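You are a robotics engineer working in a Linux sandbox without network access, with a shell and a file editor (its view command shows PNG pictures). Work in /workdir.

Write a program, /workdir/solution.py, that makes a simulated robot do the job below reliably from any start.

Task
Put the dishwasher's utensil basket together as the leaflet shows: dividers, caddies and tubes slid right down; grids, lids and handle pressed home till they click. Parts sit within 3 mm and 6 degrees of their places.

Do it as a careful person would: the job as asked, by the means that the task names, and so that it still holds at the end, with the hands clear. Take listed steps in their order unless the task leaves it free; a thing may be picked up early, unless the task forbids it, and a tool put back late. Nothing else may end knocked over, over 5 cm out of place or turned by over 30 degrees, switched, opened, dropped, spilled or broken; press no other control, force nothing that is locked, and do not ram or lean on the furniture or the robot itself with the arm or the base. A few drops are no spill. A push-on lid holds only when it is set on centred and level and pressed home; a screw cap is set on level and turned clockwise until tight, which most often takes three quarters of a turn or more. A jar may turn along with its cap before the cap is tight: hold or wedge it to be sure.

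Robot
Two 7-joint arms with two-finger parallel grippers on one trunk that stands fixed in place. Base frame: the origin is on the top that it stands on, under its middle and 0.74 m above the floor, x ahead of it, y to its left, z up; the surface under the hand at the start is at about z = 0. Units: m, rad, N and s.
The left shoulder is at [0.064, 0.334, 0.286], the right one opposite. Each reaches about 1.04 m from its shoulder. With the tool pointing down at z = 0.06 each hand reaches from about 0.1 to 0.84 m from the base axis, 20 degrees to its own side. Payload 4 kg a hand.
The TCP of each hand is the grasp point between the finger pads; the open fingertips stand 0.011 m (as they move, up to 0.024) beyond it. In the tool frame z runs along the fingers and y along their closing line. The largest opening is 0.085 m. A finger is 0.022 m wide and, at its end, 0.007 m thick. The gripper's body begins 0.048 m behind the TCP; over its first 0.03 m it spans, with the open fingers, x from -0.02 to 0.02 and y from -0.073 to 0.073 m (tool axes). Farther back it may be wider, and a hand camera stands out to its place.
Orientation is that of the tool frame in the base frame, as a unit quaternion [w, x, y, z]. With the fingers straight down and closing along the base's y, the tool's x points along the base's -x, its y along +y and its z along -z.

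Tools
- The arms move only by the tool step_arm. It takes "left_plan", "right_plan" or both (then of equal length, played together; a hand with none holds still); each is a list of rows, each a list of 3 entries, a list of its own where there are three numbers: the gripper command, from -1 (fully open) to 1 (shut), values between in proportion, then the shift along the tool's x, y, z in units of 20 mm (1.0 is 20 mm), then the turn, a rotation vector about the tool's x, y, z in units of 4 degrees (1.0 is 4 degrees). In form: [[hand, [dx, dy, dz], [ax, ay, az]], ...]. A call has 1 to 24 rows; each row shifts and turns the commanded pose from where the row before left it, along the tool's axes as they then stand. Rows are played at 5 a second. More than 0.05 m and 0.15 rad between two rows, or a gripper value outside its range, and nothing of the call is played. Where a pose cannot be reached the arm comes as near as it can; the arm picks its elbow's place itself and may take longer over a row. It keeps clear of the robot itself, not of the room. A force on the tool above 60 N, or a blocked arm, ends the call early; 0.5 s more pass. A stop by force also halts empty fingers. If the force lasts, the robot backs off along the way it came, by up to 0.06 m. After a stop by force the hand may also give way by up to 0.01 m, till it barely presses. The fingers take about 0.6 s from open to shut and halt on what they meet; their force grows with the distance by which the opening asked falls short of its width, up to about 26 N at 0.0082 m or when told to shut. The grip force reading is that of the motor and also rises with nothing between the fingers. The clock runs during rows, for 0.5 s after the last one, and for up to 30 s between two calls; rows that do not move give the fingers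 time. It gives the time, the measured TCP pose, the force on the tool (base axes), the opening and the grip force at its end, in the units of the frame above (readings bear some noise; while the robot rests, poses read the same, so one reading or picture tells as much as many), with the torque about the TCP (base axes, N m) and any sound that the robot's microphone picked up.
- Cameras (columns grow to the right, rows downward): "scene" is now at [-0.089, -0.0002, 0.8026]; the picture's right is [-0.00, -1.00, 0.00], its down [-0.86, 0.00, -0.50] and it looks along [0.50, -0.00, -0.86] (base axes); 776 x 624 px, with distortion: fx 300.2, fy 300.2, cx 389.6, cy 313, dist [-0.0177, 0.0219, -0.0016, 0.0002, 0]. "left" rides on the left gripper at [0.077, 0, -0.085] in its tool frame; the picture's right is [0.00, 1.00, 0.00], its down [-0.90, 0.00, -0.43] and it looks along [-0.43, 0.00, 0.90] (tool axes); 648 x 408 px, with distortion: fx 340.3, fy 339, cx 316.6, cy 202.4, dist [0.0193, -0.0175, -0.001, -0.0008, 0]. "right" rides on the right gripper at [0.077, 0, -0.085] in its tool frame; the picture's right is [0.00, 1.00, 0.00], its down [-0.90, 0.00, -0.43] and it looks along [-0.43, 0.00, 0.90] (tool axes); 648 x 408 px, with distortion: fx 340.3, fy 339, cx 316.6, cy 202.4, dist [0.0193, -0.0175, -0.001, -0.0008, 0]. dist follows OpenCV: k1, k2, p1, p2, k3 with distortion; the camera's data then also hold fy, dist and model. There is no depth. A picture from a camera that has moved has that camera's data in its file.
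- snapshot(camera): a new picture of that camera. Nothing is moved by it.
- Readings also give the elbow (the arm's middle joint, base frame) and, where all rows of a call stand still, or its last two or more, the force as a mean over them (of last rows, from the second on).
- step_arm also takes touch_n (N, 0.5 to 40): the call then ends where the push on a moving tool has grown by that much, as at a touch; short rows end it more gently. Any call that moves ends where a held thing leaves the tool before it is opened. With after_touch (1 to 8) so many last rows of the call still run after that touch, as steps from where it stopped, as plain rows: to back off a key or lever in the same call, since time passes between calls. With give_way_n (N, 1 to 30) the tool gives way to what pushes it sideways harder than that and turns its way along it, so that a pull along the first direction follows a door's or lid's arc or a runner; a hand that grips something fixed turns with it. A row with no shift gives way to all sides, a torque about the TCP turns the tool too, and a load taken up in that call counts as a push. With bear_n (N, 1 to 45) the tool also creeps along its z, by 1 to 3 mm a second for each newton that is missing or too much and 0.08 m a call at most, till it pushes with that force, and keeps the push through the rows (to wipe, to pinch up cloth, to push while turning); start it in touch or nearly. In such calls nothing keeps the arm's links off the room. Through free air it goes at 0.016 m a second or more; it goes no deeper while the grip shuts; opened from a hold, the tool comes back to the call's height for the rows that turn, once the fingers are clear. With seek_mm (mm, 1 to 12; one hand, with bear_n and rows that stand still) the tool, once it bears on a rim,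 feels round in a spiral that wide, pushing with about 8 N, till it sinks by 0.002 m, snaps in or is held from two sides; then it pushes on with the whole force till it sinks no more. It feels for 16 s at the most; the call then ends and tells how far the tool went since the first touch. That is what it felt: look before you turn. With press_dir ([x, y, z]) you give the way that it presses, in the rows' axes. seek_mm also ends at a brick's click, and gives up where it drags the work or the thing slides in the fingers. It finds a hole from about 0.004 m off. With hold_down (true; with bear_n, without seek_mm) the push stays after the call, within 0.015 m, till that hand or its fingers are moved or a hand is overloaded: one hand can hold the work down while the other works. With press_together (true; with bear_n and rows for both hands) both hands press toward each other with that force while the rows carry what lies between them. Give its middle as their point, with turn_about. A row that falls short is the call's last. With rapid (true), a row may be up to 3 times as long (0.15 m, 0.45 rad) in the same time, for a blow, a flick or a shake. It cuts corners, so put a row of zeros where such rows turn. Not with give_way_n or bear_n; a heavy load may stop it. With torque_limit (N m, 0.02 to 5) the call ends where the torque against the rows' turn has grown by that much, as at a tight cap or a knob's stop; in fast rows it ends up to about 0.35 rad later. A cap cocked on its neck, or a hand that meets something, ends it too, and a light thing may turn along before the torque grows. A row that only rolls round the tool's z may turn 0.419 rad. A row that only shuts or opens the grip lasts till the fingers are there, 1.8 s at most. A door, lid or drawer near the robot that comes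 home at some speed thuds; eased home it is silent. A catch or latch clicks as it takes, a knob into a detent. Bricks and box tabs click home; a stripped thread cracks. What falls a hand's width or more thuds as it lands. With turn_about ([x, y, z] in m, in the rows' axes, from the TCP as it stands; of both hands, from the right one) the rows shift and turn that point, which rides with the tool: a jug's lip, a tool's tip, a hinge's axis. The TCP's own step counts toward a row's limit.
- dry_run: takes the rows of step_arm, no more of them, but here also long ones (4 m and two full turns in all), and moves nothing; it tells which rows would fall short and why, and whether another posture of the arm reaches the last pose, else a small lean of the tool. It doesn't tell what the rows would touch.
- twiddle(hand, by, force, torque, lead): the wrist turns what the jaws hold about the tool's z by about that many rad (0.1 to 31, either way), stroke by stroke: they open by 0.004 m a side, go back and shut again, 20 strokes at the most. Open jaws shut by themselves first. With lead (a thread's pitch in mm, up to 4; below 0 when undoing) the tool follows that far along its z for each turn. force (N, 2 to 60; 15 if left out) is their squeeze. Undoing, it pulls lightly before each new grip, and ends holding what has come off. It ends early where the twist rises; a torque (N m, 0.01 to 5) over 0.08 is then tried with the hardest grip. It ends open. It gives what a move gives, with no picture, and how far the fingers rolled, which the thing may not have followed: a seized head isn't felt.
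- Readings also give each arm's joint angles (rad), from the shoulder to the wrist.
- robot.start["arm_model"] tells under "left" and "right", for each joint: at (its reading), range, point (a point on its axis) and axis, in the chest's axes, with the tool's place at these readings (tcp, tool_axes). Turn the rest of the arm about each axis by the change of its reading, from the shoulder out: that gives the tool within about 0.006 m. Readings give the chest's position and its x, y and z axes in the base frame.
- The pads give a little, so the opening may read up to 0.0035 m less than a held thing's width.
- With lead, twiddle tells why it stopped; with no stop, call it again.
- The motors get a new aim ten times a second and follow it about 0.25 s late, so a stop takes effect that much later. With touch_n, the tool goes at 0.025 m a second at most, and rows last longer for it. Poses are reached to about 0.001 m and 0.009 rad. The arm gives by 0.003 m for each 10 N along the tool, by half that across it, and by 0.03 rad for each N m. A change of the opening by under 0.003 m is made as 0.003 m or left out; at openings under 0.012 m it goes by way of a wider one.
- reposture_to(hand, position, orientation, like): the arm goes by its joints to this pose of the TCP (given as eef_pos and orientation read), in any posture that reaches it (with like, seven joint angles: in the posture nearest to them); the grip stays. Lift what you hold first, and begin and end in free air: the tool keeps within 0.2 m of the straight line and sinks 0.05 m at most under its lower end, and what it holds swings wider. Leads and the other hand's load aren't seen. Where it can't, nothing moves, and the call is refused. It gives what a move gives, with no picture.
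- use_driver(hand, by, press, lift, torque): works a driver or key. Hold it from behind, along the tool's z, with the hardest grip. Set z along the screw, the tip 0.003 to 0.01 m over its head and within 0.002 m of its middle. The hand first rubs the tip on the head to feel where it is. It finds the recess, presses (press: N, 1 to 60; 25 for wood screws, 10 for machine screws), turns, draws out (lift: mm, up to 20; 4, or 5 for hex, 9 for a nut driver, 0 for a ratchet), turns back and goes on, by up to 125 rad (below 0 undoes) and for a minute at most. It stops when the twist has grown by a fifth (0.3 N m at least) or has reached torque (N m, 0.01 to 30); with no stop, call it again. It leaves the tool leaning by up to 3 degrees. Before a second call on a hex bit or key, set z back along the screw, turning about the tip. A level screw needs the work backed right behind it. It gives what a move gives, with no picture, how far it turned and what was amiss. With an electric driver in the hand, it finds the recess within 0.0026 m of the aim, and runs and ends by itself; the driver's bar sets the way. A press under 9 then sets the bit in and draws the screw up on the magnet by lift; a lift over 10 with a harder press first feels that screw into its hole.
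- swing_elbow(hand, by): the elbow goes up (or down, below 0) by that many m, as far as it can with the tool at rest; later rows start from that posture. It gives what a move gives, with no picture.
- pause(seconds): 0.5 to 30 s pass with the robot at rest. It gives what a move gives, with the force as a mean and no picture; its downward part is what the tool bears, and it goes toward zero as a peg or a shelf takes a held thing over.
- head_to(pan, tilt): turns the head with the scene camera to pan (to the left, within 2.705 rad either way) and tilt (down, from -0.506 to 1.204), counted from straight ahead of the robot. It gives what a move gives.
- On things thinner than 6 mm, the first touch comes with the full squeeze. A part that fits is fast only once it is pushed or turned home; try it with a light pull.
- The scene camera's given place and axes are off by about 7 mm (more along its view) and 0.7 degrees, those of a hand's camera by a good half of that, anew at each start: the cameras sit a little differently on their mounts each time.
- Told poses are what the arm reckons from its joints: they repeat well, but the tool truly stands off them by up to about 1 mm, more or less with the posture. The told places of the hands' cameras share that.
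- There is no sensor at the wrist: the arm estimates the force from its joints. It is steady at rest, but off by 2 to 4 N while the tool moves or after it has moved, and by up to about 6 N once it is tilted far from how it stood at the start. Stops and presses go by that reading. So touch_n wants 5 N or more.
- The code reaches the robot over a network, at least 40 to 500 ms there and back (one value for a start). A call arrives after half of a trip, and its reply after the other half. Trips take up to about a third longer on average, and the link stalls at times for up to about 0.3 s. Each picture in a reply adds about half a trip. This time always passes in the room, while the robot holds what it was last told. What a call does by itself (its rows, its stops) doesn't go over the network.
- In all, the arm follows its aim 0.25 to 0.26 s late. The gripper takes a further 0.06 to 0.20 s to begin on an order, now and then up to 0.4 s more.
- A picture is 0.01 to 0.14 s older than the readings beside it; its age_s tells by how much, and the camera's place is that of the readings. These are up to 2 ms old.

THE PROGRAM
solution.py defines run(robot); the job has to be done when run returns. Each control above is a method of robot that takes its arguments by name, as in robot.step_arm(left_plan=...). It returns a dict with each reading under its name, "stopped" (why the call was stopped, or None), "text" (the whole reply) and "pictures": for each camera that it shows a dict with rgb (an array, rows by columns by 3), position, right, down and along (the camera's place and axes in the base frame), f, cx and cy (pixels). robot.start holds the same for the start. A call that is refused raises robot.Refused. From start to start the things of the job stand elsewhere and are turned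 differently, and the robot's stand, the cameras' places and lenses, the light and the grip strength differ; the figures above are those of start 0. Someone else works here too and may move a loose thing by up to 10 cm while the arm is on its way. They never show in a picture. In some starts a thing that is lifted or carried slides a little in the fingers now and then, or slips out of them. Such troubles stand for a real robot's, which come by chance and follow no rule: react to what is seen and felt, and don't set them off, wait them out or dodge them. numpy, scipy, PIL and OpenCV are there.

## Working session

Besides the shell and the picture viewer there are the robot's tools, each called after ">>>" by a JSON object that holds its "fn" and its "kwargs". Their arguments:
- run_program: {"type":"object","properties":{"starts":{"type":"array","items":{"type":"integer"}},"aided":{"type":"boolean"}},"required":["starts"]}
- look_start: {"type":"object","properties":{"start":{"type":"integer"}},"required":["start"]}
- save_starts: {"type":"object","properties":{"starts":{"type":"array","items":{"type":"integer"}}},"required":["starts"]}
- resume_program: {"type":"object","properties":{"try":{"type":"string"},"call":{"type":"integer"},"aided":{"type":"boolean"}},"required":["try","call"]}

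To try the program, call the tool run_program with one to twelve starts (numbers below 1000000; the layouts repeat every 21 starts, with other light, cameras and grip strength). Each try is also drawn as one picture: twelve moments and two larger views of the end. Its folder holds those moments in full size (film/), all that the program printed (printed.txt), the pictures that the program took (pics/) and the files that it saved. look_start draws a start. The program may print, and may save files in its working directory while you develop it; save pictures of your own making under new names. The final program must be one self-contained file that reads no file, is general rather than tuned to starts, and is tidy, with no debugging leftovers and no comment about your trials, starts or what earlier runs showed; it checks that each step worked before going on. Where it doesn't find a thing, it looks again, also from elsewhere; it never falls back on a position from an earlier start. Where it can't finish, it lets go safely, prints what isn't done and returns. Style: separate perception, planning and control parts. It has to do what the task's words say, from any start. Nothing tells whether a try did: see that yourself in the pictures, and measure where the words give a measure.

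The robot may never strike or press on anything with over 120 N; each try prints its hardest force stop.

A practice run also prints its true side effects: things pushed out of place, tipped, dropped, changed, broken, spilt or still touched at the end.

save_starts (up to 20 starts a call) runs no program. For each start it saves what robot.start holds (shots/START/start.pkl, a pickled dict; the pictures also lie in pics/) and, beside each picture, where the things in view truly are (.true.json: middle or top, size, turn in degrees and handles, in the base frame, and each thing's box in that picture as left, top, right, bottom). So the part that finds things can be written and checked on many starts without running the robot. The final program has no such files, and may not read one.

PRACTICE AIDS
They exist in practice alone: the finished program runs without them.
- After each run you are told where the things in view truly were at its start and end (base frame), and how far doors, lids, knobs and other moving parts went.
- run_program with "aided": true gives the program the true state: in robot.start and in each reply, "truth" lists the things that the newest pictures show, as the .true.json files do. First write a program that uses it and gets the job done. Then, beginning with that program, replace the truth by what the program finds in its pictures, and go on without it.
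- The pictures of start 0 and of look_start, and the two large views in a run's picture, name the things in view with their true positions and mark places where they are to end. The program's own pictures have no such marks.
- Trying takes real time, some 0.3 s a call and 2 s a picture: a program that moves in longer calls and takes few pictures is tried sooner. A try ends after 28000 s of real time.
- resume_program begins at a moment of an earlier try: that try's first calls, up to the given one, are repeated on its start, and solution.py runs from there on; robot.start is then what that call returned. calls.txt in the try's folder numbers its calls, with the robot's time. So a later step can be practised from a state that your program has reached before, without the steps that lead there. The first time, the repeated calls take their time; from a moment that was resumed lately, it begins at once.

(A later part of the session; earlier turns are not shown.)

View /tmp/o.png

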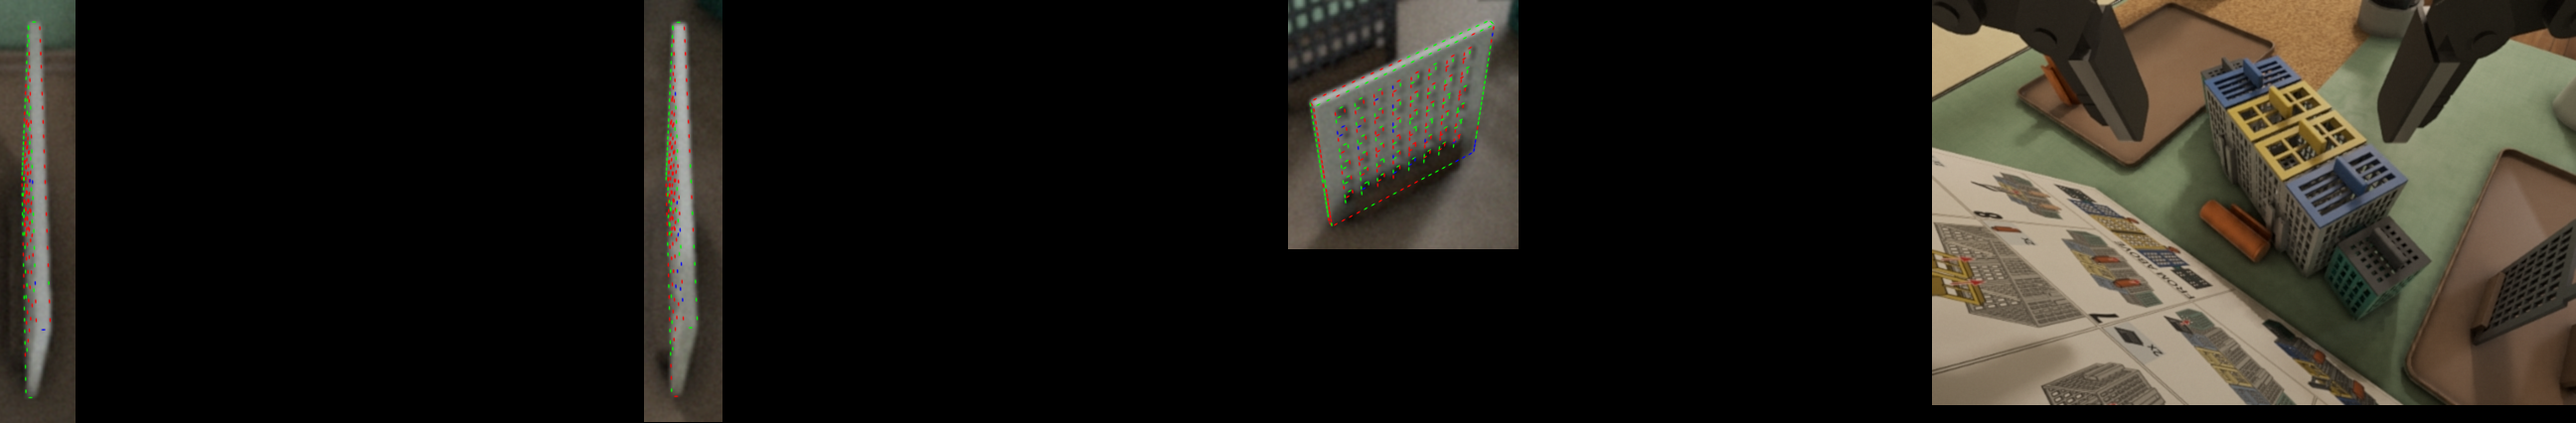

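```bash
cd /workdir/dev; wc -l src/*; ls /workdir/runs | tail -20
```

```text
   122 src/a_geometry.py
   239 src/b_shapes.py
   324 src/c_vision.py
   447 src/d_finding.py
    74 src/e_kinematics.py
   183 src/f_world.py
   203 src/g_routes.py
   237 src/h_ways.py
   198 src/i_arm.py
   142 src/j_scout.py
   316 src/k_fitter.py
   169 src/l_job.py
  2654 total
013_start3
013_start5
014_start3
014_start4
014_start5
014_start6
014_start7
014_start8
015_start3
015_start4
015_start6
015_start8
016_start1
016_start2
016_start5
016_start9
017_start1
017_start2
017_start5
017_start9
```

```bash
cd /workdir/dev; cat src/a_geometry.py src/b_shapes.py
```

```text
from contextlib import contextmanager, suppress
from copy import copy
from dataclasses import dataclass, replace
from functools import cached_property, lru_cache
from itertools import islice, product

import cv2
import numpy as np
from scipy.spatial import ConvexHull
from scipy.spatial.transform import Rotation

MM = 0.001
DEG = np.pi / 180
UP = np.array([0.0, 0.0, 1.0])


# ======================================================================
# Geometry
# ======================================================================

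def rotation(vector):
    return cv2.Rodrigues(np.asarray(vector, float))[0]


def rotation_vector(matrix):
    return Rotation.from_matrix(matrix[:3, :3]).as_rotvec()


def frame(position=(0, 0, 0), axes=None):
    pose = np.eye(4)
    pose[:3, 3] = position
    if axes is not None:
        pose[:3, :3] = axes
    return pose


def shift(x=0.0, y=0.0, z=0.0):
    return frame((x, y, z))


def turn(x=0.0, y=0.0, z=0.0):
    return frame(axes=rotation((x, y, z)))


def inverse(pose):
    return np.linalg.inv(pose)


def apply(pose, points):
    return np.asarray(points) @ pose[:3, :3].T + pose[:3, 3]


def nudge(pose, twist):
    """The pose shifted and turned about its own origin, along the outer axes."""
    return frame(pose[:3, 3] + twist[:3], rotation(twist[3:]) @ pose[:3, :3])


def twist_between(start, end):
    return np.r_[end[:3, 3] - start[:3, 3], rotation_vector(end[:3, :3] @ start[:3, :3].T)]


def gap_between(start, end):
    twist = twist_between(start, end)
    return np.linalg.norm(twist[:3]), np.linalg.norm(twist[3:])


def heading(pose):
    return np.arctan2(pose[1, 0], pose[0, 0])


def levelled(pose, height=0.0):
    return shift(*pose[:2, 3], height) @ turn(z=heading(pose))


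def wrap(angle):
    return (angle + np.pi) % (2 * np.pi) - np.pi


def unit(vectors):
    vectors = np.asarray(vectors, float)
    return vectors / np.maximum(np.linalg.norm(vectors, axis=-1, keepdims=True), 1e-12)


def squared_up(matrix):
    left, _, right = np.linalg.svd(matrix)
    return left @ right


def ray_spans(origin, rays, boxes):
    """Where each ray enters and leaves each box, in multiples of the ray."""
    rays = np.where(np.abs(rays) < 1e-9, 1e-9, rays).astype(np.float32)
    corners = (boxes - origin).astype(np.float32)
    enter, leave = None, None
    for axis in range(3):
        low = corners[None, :, 0, axis] / rays[:, axis, None]
        high = corners[None, :, 1, axis] / rays[:, axis, None]
        near, far = np.minimum(low, high), np.maximum(low, high)
        enter = near if enter is None else np.maximum(enter, near)
        leave = far if leave is None else np.minimum(leave, far)
    return enter, leave


def box_distance(points, boxes):
    """Signed distance of each point from the nearest of the boxes."""
    middle, half = boxes.mean(1), (boxes[:, 1] - boxes[:, 0]) / 2
    excess = np.abs(points[:, None] - middle) - half
    outside = np.linalg.norm(np.maximum(excess, 0), axis=2)
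    return (outside + np.minimum(excess.max(2), 0)).min(1)


def separation(pose, boxes, other_pose, other_boxes):
    """Least gap between two sets of boxes; below zero where they overlap."""
    own, other = pose[:3, :3], other_pose[:3, :3]
    axes = np.vstack([own.T, other.T, np.cross(own.T[:, None], other.T[None]).reshape(9, 3)])
    axes = unit(axes[np.linalg.norm(axes, axis=1) > 1e-3])
    middles = [apply(p, b.mean(1)) @ axes.T for p, b in ((pose, boxes), (other_pose, other_boxes))]
    radii = [(b[:, 1] - b[:, 0]) / 2 @ np.abs(axes @ r).T for r, b in ((own, boxes), (other, other_boxes))]
    return (np.abs(middles[0][:, None] - middles[1]) - radii[0][:, None] - radii[1]).max(2).min()


def blend(start, end, share):
    return nudge(start, share * twist_between(start, end))
from a_geometry import *  #DEV


# ======================================================================
# Shapes of the things (mm; each stands on z = 0 of its own frame)
# ======================================================================

def block(x, y, z):
    """A box from three (low, high) spans; a single number spans both ways."""
    spans = [sorted(span) if np.ndim(span) else (-span, span) for span in (x, y, z)]
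    return np.array(spans, float).T * MM


def holes(count, pitch, width, middle=0.0):
    centres = middle + (np.arange(count) - (count - 1) / 2) * pitch
    return [((centre - width / 2) * MM, (centre + width / 2) * MM) for centre in centres]


def perforated(plate, **holes_by_axis):
    """The bars that are left of a plate with rows and columns of holes."""
    bars = []
    for name, openings in holes_by_axis.items():
        axis = "xyz".index(name)
        stops = [plate[0, axis], *np.ravel(openings), plate[1, axis]]
        for low, high in zip(stops[::2], stops[1::2]):
            bars.append(plate.copy())
            bars[-1][:, axis] = low, high
    return bars


def box_edges(boxes, spacing):
    """Points on the convex edges of a union of boxes: places, directions, face normals."""
    boxes = np.round(boxes, 6)
    cuts = [np.unique(boxes[:, :, axis]) for axis in range(3)]
    filled = np.zeros([len(cut) + 1 for cut in cuts], bool)
    for box in boxes:
        filled[tuple(slice(*np.searchsorted(cuts[a], box[:, a]) + 1) for a in range(3))] = True
    points, directions, normals = [], [], []
    axes = np.eye(3)
    for along, first, second in ((0, 1, 2), (1, 2, 0), (2, 0, 1)):
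        cells = filled.transpose(first, second, along)
        around = {(1, 1): cells[:-1, :-1], (1, -1): cells[:-1, 1:],
                  (-1, 1): cells[1:, :-1], (-1, -1): cells[1:, 1:]}
        alone = sum(cell.astype(int) for cell in around.values()) == 1
        for (out_first, out_second), cell in around.items():
            change = np.diff((cell & alone).astype(int), axis=2)
            for (i, j, start), (_, _, end) in zip(np.argwhere(change > 0), np.argwhere(change < 0)):
                low, high = cuts[along][start], cuts[along][end]
                if high - low < 2.5 * MM:
                    continue
                count = max(1, int((high - low) / spacing))
                for place in low + (np.arange(count) + 0.5) * (high - low) / count:
                    points.append(axes[along] * place + axes[first] * cuts[first][i]
                                  + axes[second] * cuts[second][j])
                    directions.append(axes[along])
                    normals.append((axes[first] * out_first, axes[second] * out_second))
    return np.array(points), np.array(directions), np.array(normals)


def box_faces(boxes, spacing):
    """Points on the outer faces of a union of boxes, with their normals."""
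    points, normals = [], []
    for box in boxes:
        counts = np.maximum(1, np.round((box[1] - box[0]) / spacing)).astype(int)
        ticks = [box[0, a] + (np.arange(n) + 0.5) * (box[1, a] - box[0, a]) / n
                 for a, n in enumerate(counts)]
        for axis in range(3):
            for side in (0, 1):
                grid = np.meshgrid(*(box[side, a] if a == axis else ticks[a] for a in range(3)))
                points.append(np.stack(grid, -1).reshape(-1, 3))
                normals.append(np.tile(np.eye(3)[axis] * (2 * side - 1), (len(points[-1]), 1)))
    points, normals = np.concatenate(points), np.concatenate(normals)
    outer = box_distance(points + 0.2 * MM * normals, boxes) > 0
    return points[outer], normals[outer]


class Shape:
    """A rigid thing: `hull` has its plates without their holes, `bars` with them."""

    def __init__(self, name, colour, plain, plates=(), spacing=4 * MM):
        self.name, self.colours, self.perforated = name, (colour,), bool(plates)
        self.hull = np.array([*plain, *(plate for plate, _ in plates)])
        self.bars = np.array([*plain, *(bar for plate, pattern in plates
                                        for bar in perforated(plate, **pattern))])
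        self.points, self.directions, self.normals = box_edges(self.bars, spacing)
        outward = 0.3 * MM * self.normals
        self.main = np.all([box_distance(self.points + outward[:, k] - outward[:, 1 - k], self.hull) > 0
                            for k in (0, 1)], axis=0)
        self.smooth = np.zeros(len(self.points), bool)
        self.face_points, self.face_normals = box_faces(self.bars, 1.5 * spacing)
        self.measure()

    def measure(self):
        self.bounds = np.array([self.hull[:, 0].min(0), self.hull[:, 1].max(0)])
        self.middle = self.bounds.mean(0)
        self.radius = np.linalg.norm(self.bounds[1] - self.middle)
        self.outline = self.points[self.main]

    def joined(self, other, pose):
        """This shape with another one fixed to it, at a pose that is turned by right angles only."""
        whole, axes = copy(self), pose[:3, :3].T
        whole.colours = tuple(dict.fromkeys(self.colours + other.colours))
        whole.add(hull=np.sort(apply(pose, other.hull), axis=1), bars=np.sort(apply(pose, other.bars), axis=1),
                  points=apply(pose, other.points), directions=other.directions @ axes,
                  normals=other.normals @ axes, main=other.main, smooth=other.smooth,
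                  face_points=apply(pose, other.face_points), face_normals=other.face_normals @ axes)
        whole.measure()
        return whole

    def add(self, **values):
        for name, added in values.items():
            setattr(self, name, np.concatenate([getattr(self, name), added]))

    def add_rod(self, pose, radius, length, flats=(0, 0), bore=None, facets=48):
        """Adds a rod along the pose's z axis: round, or with flats between round corners, or a pipe."""
        step = 2 * np.pi / facets
        ring = lambda angle: np.array([np.cos(angle), np.sin(angle), 0.0])
        edges, faces = [], []
        for k in range(facets):
            out, along = ring((k + 0.5) * step), ring((k + 0.5) * step + np.pi / 2)
            foot, sides = out * radius + np.sign(out) * (*flats, 0), (ring(k * step), ring((k + 1) * step))
            edges += [(foot + UP * z, UP, sides, True) for z in np.arange(4 * MM, length, 4 * MM)]
            if bore and k % 2 == 0:
                edges += [(foot + UP * length, along, (out, UP), False), (foot, along, (out, -UP), False),
                          (out * bore + UP * length, along, (-out, UP), False)]
            if k % 4 == 0:
                faces += [(foot + UP * z, out) for z in np.arange(4 * MM, length, 6 * MM)]
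        points, directions, normals, smooth = map(np.array, zip(*edges))
        face_points, face_normals = map(np.array, zip(*faces))
        core = [block(*(0.985 * radius * ring(angle)[:2] + flats) / MM, (0, length / MM))
                for angle in np.radians([15, 30, 45, 60, 75])]
        core, axes = np.sort(apply(pose, core), axis=1), pose[:3, :3].T
        self.add(hull=core, bars=core, points=apply(pose, points), directions=directions @ axes,
                 normals=normals @ axes, main=np.ones(len(edges), bool), smooth=smooth,
                 face_points=apply(pose, face_points), face_normals=face_normals @ axes)
        self.measure()
        return self


def basket_shape():
    rows, columns = holes(6, 14.86, 12.2, 52), holes(22, 8.95, 5.6)
    plates = [(block(102, 45, (0, 4)), dict(x=columns, y=holes(9, 9.23, 5.6)))]
    plain = []
    for side in (-1, 1):
        plates.append((block(102, (42 * side, 45 * side), (0, 100)), dict(x=columns, z=rows)))
        plates.append((block((99 * side, 102 * side), 45, (0, 100)), dict(y=holes(9, 8.57, 5.6), z=rows)))
        for slot in (-52, 0, 52):
            plain.append(block((slot - 5.4, slot + 5.4), (42 * side, 45 * side), (0, 100)))
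            plain += [block((slot + 1.8 * k, slot + 5.4 * k), (38 * side, 42 * side), (0, 100)) for k in (-1, 1)]
        front = 52 * side
        plain.append(block((99 * side, 102 * side), 13.8, (0, 60)))
        plain.append(block((front - 13.8, front + 13.8), (-45, -42), (0, 60)))
        for k in (-1, 1):
            plain.append(block((102 * side, 109.3 * side), (11 * k, 13.8 * k), (0, 60)))
            plain.append(block((106.5 * side, 109.3 * side), (4.3 * k, 13.8 * k), (0, 60)))
            plain.append(block((front + 11 * k, front + 13.8 * k), (-52.3, -45), (0, 60)))
            plain.append(block((front + 4.3 * k, front + 13.8 * k), (-52.3, -49.5), (0, 60)))
    return Shape("basket", "grey", plain, plates, spacing=6 * MM)


def divider_shape():
    plate = block(1.5, 41.5, (0, 96)), dict(y=holes(8, 8.67, 5.4), z=holes(6, 12.85, 9.9, 51))
    return Shape("divider", "white", [], [plate])


def handle_shape():
    plate = block(1.5, 41.5, (0, 112.3)), dict(y=holes(8, 8.77, 5.9), z=holes(7, 13.4, 10.8, 59))
    posts = [block(1.5, (28.3 * side, 38 * side), (112.3, 144)) for side in (-1, 1)]
    bar = shift(0, -38 * MM, 149 * MM) @ turn(x=-np.pi / 2)
    return Shape("handle", "dark", posts, [plate]).add_rod(bar, 4 * MM, 76 * MM, flats=(1 * MM, 3 * MM))


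def caddy_shape():
    rows, columns = holes(4, 14.77, 12, 37), holes(5, 8.57, 5.4)
    plates = [(block(25, 28, (0, 4)), dict(x=columns, y=holes(5, 9.76, 6.3)))]
    for side in (-1, 1):
        plates.append((block(25, (25 * side, 28 * side), (0, 70)), dict(x=columns, z=rows)))
        plates.append((block((22 * side, 25 * side), 28, (0, 70)), dict(y=columns, z=rows)))
    rail = [block((-29.2, -25), 4, (6, 59.5)), block((-32.3, -29.2), 10, (6, 59.5))]
    return Shape("caddy", "teal", rail, plates)


def tube_shape():
    rail = [block((-16.2, -11), 4, (6, 59.5)), block((-19.3, -16.2), 10, (6, 59.5))]
    return Shape("tube", "orange", rail).add_rod(np.eye(4), 12 * MM, 80 * MM, bore=9 * MM)


def cover_shape(name, colour, half_x, half_y, pattern):
    """A grid or lid: a plate with a fin on top and two skirts below."""
    skirts = [block(half_x - 3.7, ((half_y - 6.5) * side, (half_y - 3.5) * side), (0, 8)) for side in (-1, 1)]
    plate = block(half_x, half_y, (8, 11)), pattern
    return Shape(name, colour, [*skirts, block(16.5, 3, (11, 25.8))], [plate], spacing=3 * MM)


def tray_shape():
    rims = [block((117 * side, 120 * side), 150, (3, 12)) for side in (-1, 1)]
    rims += [block(110, (157 * side, 160 * side), (3, 12)) for side in (-1, 1)]
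    return Shape("tray", "brown", [block(117, 157, (0, 4)), *rims], spacing=10 * MM)


TRAY = tray_shape()
LEAFLET = Shape("leaflet", "grey", [block((0, 1), 210, (0, 297))], spacing=10 * MM)
LEAFLET_LEAN = turn(y=30 * DEG)
BASKET = basket_shape()
DIVIDER = divider_shape()
HANDLE = handle_shape()
CADDY = caddy_shape()
TUBE = tube_shape()
SPOON_GRID = cover_shape("spoon grid", "yellow", 23.5, 45, dict(x=holes(2, 17.9, 14.8), y=holes(4, 20, 17.3)))
FORK_GRID = cover_shape("fork grid", "blue", 23.5, 45, dict(x=holes(4, 9, 5.65), y=holes(1, 0, 75.8)))
LID = cover_shape("caddy lid", "dark", 25, 28, dict(x=holes(6, 6.5, 3.15), y=holes(6, 7.5, 4.45)))


def fingertip(opening):
    """How far the fingertips stand beyond the TCP."""
    return np.sqrt(57.5 ** 2 - (opening / 2 / MM - 5.7) ** 2) * MM - 33 * MM


def finger_boxes(opening):
    """Pads, finger backs, knuckles and links in the tool frame."""
    gap, tip = opening / 2 / MM, fingertip(opening) / MM
    boxes = []
    for side in (-1, 1):
        span = lambda inner, outer: (side * inner, side * outer)
        boxes += [block(11.3, span(gap, gap + 7.5), (tip - 38, tip)),
                  block(8, span(gap, gap + 13.5), (tip - 44, tip - 4)),
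                  block(14, span(gap + 3, gap + 19), (tip - 54, tip - 39)),
                  block(14, span(gap + 3, gap + 27), (tip - 56, tip - 46)),
                  block(20, span(max(gap - 8, 3), min(gap + 38, 73)), (tip - 72, tip - 52))]
    return np.array(boxes)


def hand_boxes(opening):
    """The fingers, the gripper's body, its camera and the wrist in the tool frame."""
    gap = opening / 2 / MM
    body = [block(19, 62 + 0.2 * gap, (-94, -66)), block(19, 54 + 0.45 * gap, (-66, -46)), block(37, 39, (-245, -97)),
            block((-54, -28), 17, (-119, -80)), block((35, 97), 15, (-126, -80)),
            block((35, 80), 48, (-167, -136)), block(48, 48, (-355, -240))]
    return np.concatenate([finger_boxes(opening), body])
```

```bash
cd /workdir/dev; cat src/c_vision.py
```

```text
from b_shapes import *  #DEV


# ======================================================================
# Perception: pictures and model fitting
# ======================================================================

# Spans of warmth, greenness and brightness, all from the logarithms of red, green and blue.
COLOURS = {
    "yellow": ((0.3, 9), (0.14, 9), (0, 9)),
    "orange": ((0.66, 9), (-0.18, 0.16), (0, 9)),
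    "teal": ((-9, -0.19), (0.15, 9), (0, 9)),
    "blue": ((-9, -0.26), (-9, 0.07), (0, 9)),
    "brown": ((0.14, 0.62), (-0.15, 0.06), (3.2, 4.6)),
    "white": ((-0.15, 0.15), (-0.06, 0.07), (4.35, 9)),
    "grey": ((-0.2, 0.11), (-0.06, 0.06), (3.6, 9)),
    "dark": ((-0.28, 0.11), (-0.07, 0.07), (3.3, 4.6)),
}
FINEST = 0.6 * MM     # the shapes are no truer than this, however small a pixel is
TINT_AXES = np.array([[0.955, -0.105, -0.85], [-0.585, 1.115, -0.53], [1 / 3, 1 / 3, 1 / 3]], np.float32)


def colour_map(rgb):
    """Warmth, greenness and brightness of each pixel, after taking out the colour cast."""
    smooth = cv2.GaussianBlur(rgb.astype(np.float32), (0, 0), 0.8)
    pixels = cv2.GaussianBlur(smooth, (0, 0), 1.3)[::4, ::4].reshape(-1, 3)
    tints, usual = np.log(pixels[pixels.min(1) > 25]) @ TINT_AXES[:2].T, np.array([0.1, 0.035])
    cast = usual
    for _ in range(8):
        weights = np.exp(-0.5 * (((tints - cast) / (0.05, 0.025)) ** 2).sum(1))
        cast = usual + 0.8 * weights @ (tints - usual) / (weights.sum() + 1)
    gains = np.exp(np.linalg.solve(TINT_AXES, np.r_[cast, 0]))
    return (np.log(smooth / gains.astype(np.float32) + 10) @ TINT_AXES.T).transpose(2, 0, 1)


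class Body:
    """A shape at a pose."""

    def __init__(self, shape, pose):
        self.shape, self.pose = shape, pose

    @property
    def middle(self):
        return apply(self.pose, self.shape.middle)


class View:
    """One picture, with its camera and the robot parts that hide some of it."""

    def __init__(self, picture, mount=np.eye(4), blinds=()):
        self.rgb = np.ascontiguousarray(picture["rgb"])
        axes = squared_up(np.column_stack([picture[key] for key in ("right", "down", "along")]))
        self.told = frame(picture["position"], axes)
        self.pose = self.told @ mount
        self.focal = np.array([picture["f"], picture.get("fy", picture["f"])])
        self.centre = np.array([picture["cx"], picture["cy"]])
        self.distortion = np.array(picture.get("dist", np.zeros(5)), float)
        self.size = np.array(self.rgb.shape[1::-1])
        self.blinds = list(blinds)

    def project(self, points):
        local = ((points - self.pose[:3, 3]) @ self.pose[:3, :3]).astype(np.float32)
        depth = np.maximum(local[..., 2], 1e-3)
        x, y = (np.clip(local[..., k] / depth, -1.6, 1.6) for k in (0, 1))
        k1, k2, p1, p2, k3 = self.distortion.tolist()
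        r = x * x + y * y
        radial = 1 + r * (k1 + r * (k2 + r * k3))
        bent = np.stack([x * radial + 2 * p1 * x * y + p2 * (r + 2 * x * x),
                         y * radial + p1 * (r + 2 * y * y) + 2 * p2 * x * y], -1)
        return bent * self.focal + self.centre

    def slopes(self, points):
        """Change of each point's pixel with its place: N x 2 x 3."""
        axes = self.pose[:3, :3]
        local = (points - self.pose[:3, 3]) @ axes
        depth = local[:, 2, None, None]
        return self.focal[:, None] * (axes.T[:2] - local[:, :2, None] / depth * axes[:, 2]) / depth

    def covers(self, points, margin=3):
        pixels = self.project(points)
        ahead = (points - self.pose[:3, 3]) @ self.pose[:3, 2] > 0.02
        return ahead & np.all((pixels > margin) & (pixels < self.size - 1 - margin), axis=-1)

    def pixel_size(self, point):
        return np.linalg.norm(point - self.pose[:3, 3]) / self.focal[0]

    @cached_property
    def tones(self):
        return cv2.GaussianBlur(np.log(self.rgb.astype(np.float32) + 25), (0, 0), 0.7)

    @cached_property
    def tints(self):
        return colour_map(self.rgb)

    @lru_cache(maxsize=24)
    def likeness(self, colours):
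        """How much each pixel looks like one of these colours, 0 to 1."""
        shares = [[0.5 + 0.5 * np.tanh(np.minimum(values - low, high - values) / softness)
                   for values, (low, high), softness in zip(self.tints, COLOURS[colour], (0.05, 0.025, 0.15))]
                  for colour in colours]
        return np.prod(shares, axis=1).max(0).astype(np.float32)

    @cached_property
    def edge_field(self):
        """Strength and direction of the edge at each pixel, as a vector at twice its angle."""
        dx, dy = (cv2.Sobel(self.tones, cv2.CV_32F, *order, scale=1 / 8) for order in ((1, 0), (0, 1)))
        xx, yy, xy = (dx * dx).sum(2), (dy * dy).sum(2), (dx * dy).sum(2)
        return np.dstack([xx - yy, 2 * xy]) / (xx + yy + 0.07 ** 2)[..., None]

    @cached_property
    def texture(self):
        """How full of edges each pixel's neighbourhood is, 0 to 1."""
        return np.minimum(1, 3 * cv2.GaussianBlur(np.linalg.norm(self.edge_field, axis=2), (0, 0), 3))

    @lru_cache(maxsize=10)
    def guide(self, colours, blur):
        """Blurred edge field (two channels) and colour likeness, for searching."""
        return cv2.GaussianBlur(np.dstack([self.edge_field, self.likeness(colours)]), (0, 0), max(blur, 0.5))


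def sample(image, pixels):
    pixels = pixels.astype(np.float32)
    return cv2.remap(image, pixels[..., 0], pixels[..., 1], cv2.INTER_LINEAR,
                     borderMode=cv2.BORDER_REPLICATE)


def hidden_by(boxes, eye, points, slack):
    """Which points lie more than `slack` behind a box, as seen from the eye."""
    rays = points - eye
    enter, leave = ray_spans(eye, rays, boxes)
    limit = 1 - slack / np.linalg.norm(rays, axis=1, keepdims=True)
    return np.any((enter < leave - 1e-4) & (enter < limit) & (leave > 0), axis=1)


def may_hide(eye, other, body):
    line, to_other = body.middle - eye, other.middle - eye
    nearest = line * np.clip(to_other @ line / (line @ line), 0, 1)
    return np.linalg.norm(to_other - nearest) < other.shape.radius + body.shape.radius


def in_sight(view, body, points, others):
    """Which of the body's own points (in its frame) the view shows."""
    placed = apply(body.pose, points)
    seen = view.covers(placed)
    eye = view.pose[:3, 3]
    blockers = [(body.pose, body.shape.hull, 8 * MM), (body.pose, body.shape.bars, 0.4 * MM)]
    blockers += [(other.pose, other.shape.hull, 0.8 * MM) for other in others
                 if other is not body and may_hide(eye, other, body)]
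    blockers += [(pose, boxes, 0.0) for pose, boxes in view.blinds]
    for pose, boxes, slack in blockers:
        if seen.any():
            into = inverse(pose)
            seen[seen] = ~hidden_by(boxes, apply(into, eye), apply(into, placed[seen]), slack)
    return seen


def thinned(indices, most):
    return indices if len(indices) <= most else np.sort(np.random.default_rng(0).choice(indices, most, False))


class Edges:
    """The edges of a body that one view should show."""

    def __init__(self, view, body, others=(), main_only=False, most=900):
        shape = body.shape
        sight = unit(apply(inverse(body.pose), view.pose[:3, 3]) - shape.points)
        facing = np.einsum("nkj,nj->nk", shape.normals, sight)
        contour = (facing.max(1) > 0) & (facing.min(1) <= 0)
        crease = (facing.min(1) > 0) & shape.main & ~shape.smooth
        across = np.abs((sight * shape.directions).sum(1)) < 0.93
        wanted = (contour | crease) & across & (shape.main | (not main_only))
        picked = thinned(np.flatnonzero(wanted), 3 * most)
        picked = picked[in_sight(view, body, shape.points[picked], others)]
        self.index = thinned(picked, most)
        self.view, self.body = view, body
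        self.contour = contour[self.index]
        self.locate()
        pixel = view.pixel_size(self.places.mean(0)) if len(self) else FINEST
        self.scale = np.clip(FINEST / pixel, 1, 2)

    def __len__(self):
        return len(self.index)

    def locate(self, pose=None):
        """Places, pixels and outward picture normals of the edge points."""
        pose = self.body.pose if pose is None else pose
        shape, axes = self.body.shape, pose[:3, :3]
        self.places = apply(pose, shape.points[self.index])
        self.pixels = self.view.project(self.places)
        self.slopes = self.view.slopes(self.places)
        along = unit(np.einsum("nij,nj->ni", self.slopes, shape.directions[self.index] @ axes.T))
        outward = np.einsum("nij,nj->ni", self.slopes, shape.normals[self.index].sum(1) @ axes.T)
        across = along[:, ::-1] * (1, -1)
        self.across = across * np.where((across * outward).sum(1) < 0, -1, 1)[:, None]

    def match(self, reach):
        """Offset (pixels, outward) of the picture's edge from each point; nan where none."""
        if not len(self):
            return np.zeros(0)
        reach = round(2 * reach * self.scale) / 2
        steps = np.arange(-reach - 2, reach + 2.01, 0.5)
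        line = self.pixels[:, None] + self.across[:, None] * steps[:, None]
        along = self.across[:, None, ::-1] * (1.2, -1.2)
        profile = sum(sample(self.view.tones, line + k * along) for k in (-1, 0, 1)) / 3
        strength = np.linalg.norm(profile[:, 2:] - profile[:, :-2], axis=2)
        left, mid, right = strength[:, 1:-3], strength[:, 2:-2], strength[:, 3:-1]
        likeness = sample(self.view.likeness(self.body.shape.colours), line)
        falling = (likeness[:, :-6] - likeness[:, 6:]) * self.contour[:, None]
        steps = steps[3:-3]
        merit = (mid >= left) * (mid > right) * (mid > 0.022) * mid / (mid + 0.08)
        merit = merit * np.clip(0.6 + 2 * falling, 0, 1) * np.exp(-0.5 * (steps / reach) ** 2)
        rows, best = np.arange(len(self)), merit.argmax(1)
        left, mid, right = left[rows, best], mid[rows, best], right[rows, best]
        offsets = steps[best] + 0.25 * (right - left) / np.maximum(2 * mid - left - right, 1e-6)
        return np.where(merit[rows, best] > 0.05, offsets, np.nan)


def face_places(view, body, others=(), most=200):
    shape = body.shape
    sight = unit(apply(inverse(body.pose), view.pose[:3, 3]) - shape.face_points)
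    picked = thinned(np.flatnonzero((sight * shape.face_normals).sum(1) > 0.15), 3 * most)
    picked = thinned(picked[in_sight(view, body, shape.face_points[picked], others)], most)
    return apply(body.pose, shape.face_points[picked])


class Play:
    """The freedom of a pose in a fit: a twist about a frame, and its likely size."""

    def __init__(self, about, spread):
        self.about, self.spread, self.twist = about, np.asarray(spread, float), np.zeros(6)

    def motion(self):
        return self.about @ frame(self.twist[:3], rotation(self.twist[3:])) @ inverse(self.about)


def twist_rows(about, places, pulls):
    axes = about[:3, :3]
    return np.hstack([pulls @ axes, np.cross(places - about[:3, 3], pulls) @ axes])


def fit(views, plays, others=(), view_spread=None, mount_spread=None, reaches=(3, 2, 1.5), main_only=False):
    """Moves the bodies (keys of `plays`) onto the edges in the views.

    With `view_spread` (one per view) the cameras may move too, and with `mount_spread`
    all of them by one common twist, which is returned as a pose.
    """
    starts = {item: item.pose for item in (*plays, *views)}
    own = [Play(np.eye(4), spread) for spread in view_spread or ()]
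    mount = [Play(np.eye(4), mount_spread)] if mount_spread is not None else []
    unknowns = [*dict.fromkeys(plays.values()), *own, *mount]
    column = {play: slice(6 * k, 6 * k + 6) for k, play in enumerate(unknowns)}
    stiffness = np.concatenate([play.spread for play in unknowns]) ** -2.0
    for reach in reaches:
        seen = [(k, Edges(view, body, [*others, *plays], main_only))
                for k, view in enumerate(views) for body in plays]
        found = [(k, edges, edges.pixels + edges.across * edges.match(reach)[:, None]) for k, edges in seen]
        for _ in range(4):
            normal = np.diag(stiffness)
            load = -stiffness * np.concatenate([play.twist for play in unknowns])
            for k, edges, targets in found:
                good = ~np.isnan(targets[:, 0])
                if good.sum() < 4:
                    continue
                misses = ((targets - edges.pixels) * edges.across).sum(1)[good]
                pulls = np.einsum("ni,nij->nj", edges.across, edges.slopes)[good]
                rows = np.zeros((len(misses), len(stiffness)))
                play = plays[edges.body]
                rows[:, column[play]] = twist_rows(play.about, edges.places[good], pulls)
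                for camera_play in own[k:k + 1] + mount:
                    rows[:, column[camera_play]] = -twist_rows(edges.view.pose, edges.places[good], pulls)
                weights = 4 / (1 + len(misses) / 80) / (1 + (misses / (0.4 * reach * edges.scale)) ** 2)
                normal += rows.T @ (rows * weights[:, None])
                load += rows.T @ (misses * weights)
            step = np.linalg.solve(normal, load)
            for play in unknowns:
                play.twist = play.twist + step[column[play]]
            for body, play in plays.items():
                body.pose = play.motion() @ starts[body]
            for k, view in enumerate(views):
                view.pose = starts[view]
                for camera_play in mount + own[k:k + 1]:
                    view.pose = view.pose @ camera_play.motion()
            for _, edges, _ in found:
                edges.locate()
    return mount[0].motion() if mount else None


def agreement(views, body, others=(), main_only=False):
    """Share of the body's edges in sight that the pictures confirm, and their number."""
    seen = [Edges(view, body, others, main_only) for view in views]
    offsets = np.concatenate([edges.match(2.0) / edges.scale for edges in seen])
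    return (float(np.nan_to_num(np.exp(-offsets ** 2 / 1.2)).mean()) if len(offsets) else 0.0), len(offsets)


def search(views, body, poses, shifts, step, others=(), main_only=True):
    """Scores each of the poses at each of the shifts, which lie `step` apart."""
    scores = np.zeros((len(poses), len(shifts)))
    shifts = np.asarray(shifts, np.float32)
    others = [other for other in others if other is not body]
    for view in views:
        blur = 0.45 * step / view.pixel_size(body.middle)
        guide = view.guide(body.shape.colours, round(2 * blur) / 2)
        likeness = np.ascontiguousarray(guide[..., 2])
        for row, pose in zip(scores, poses):
            trial = Body(body.shape, pose)
            edges = Edges(view, trial, others, main_only, most=160)
            faces = face_places(view, trial, others, most=80)
            if len(edges) < 10 or not len(faces):
                continue
            moved = view.project(edges.places[:, None] + shifts)
            nx, ny = edges.across.T
            along = sample(guide, moved)
            line = (nx * nx - ny * ny) @ along[..., 0] + (2 * nx * ny) @ along[..., 1]
            rim = edges.across[:, None] * (1 + blur)
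            contrast = edges.contour @ (sample(likeness, moved - rim) - sample(likeness, moved + rim))
            filled = sample(likeness, view.project(faces[:, None] + shifts))
            row += (line + contrast) / (len(edges) + 20) + 0.5 * filled.mean(0)
    return scores / len(views)


def lattice_of(step, *half_spans):
    """All shifts, `step` apart, within the half spans along x, y and z."""
    ticks = [step * np.arange(-round(span / step), round(span / step) + 1) for span in half_spans]
    return np.stack(np.meshgrid(*ticks, indexing="ij"), -1).reshape(-1, len(ticks))
```

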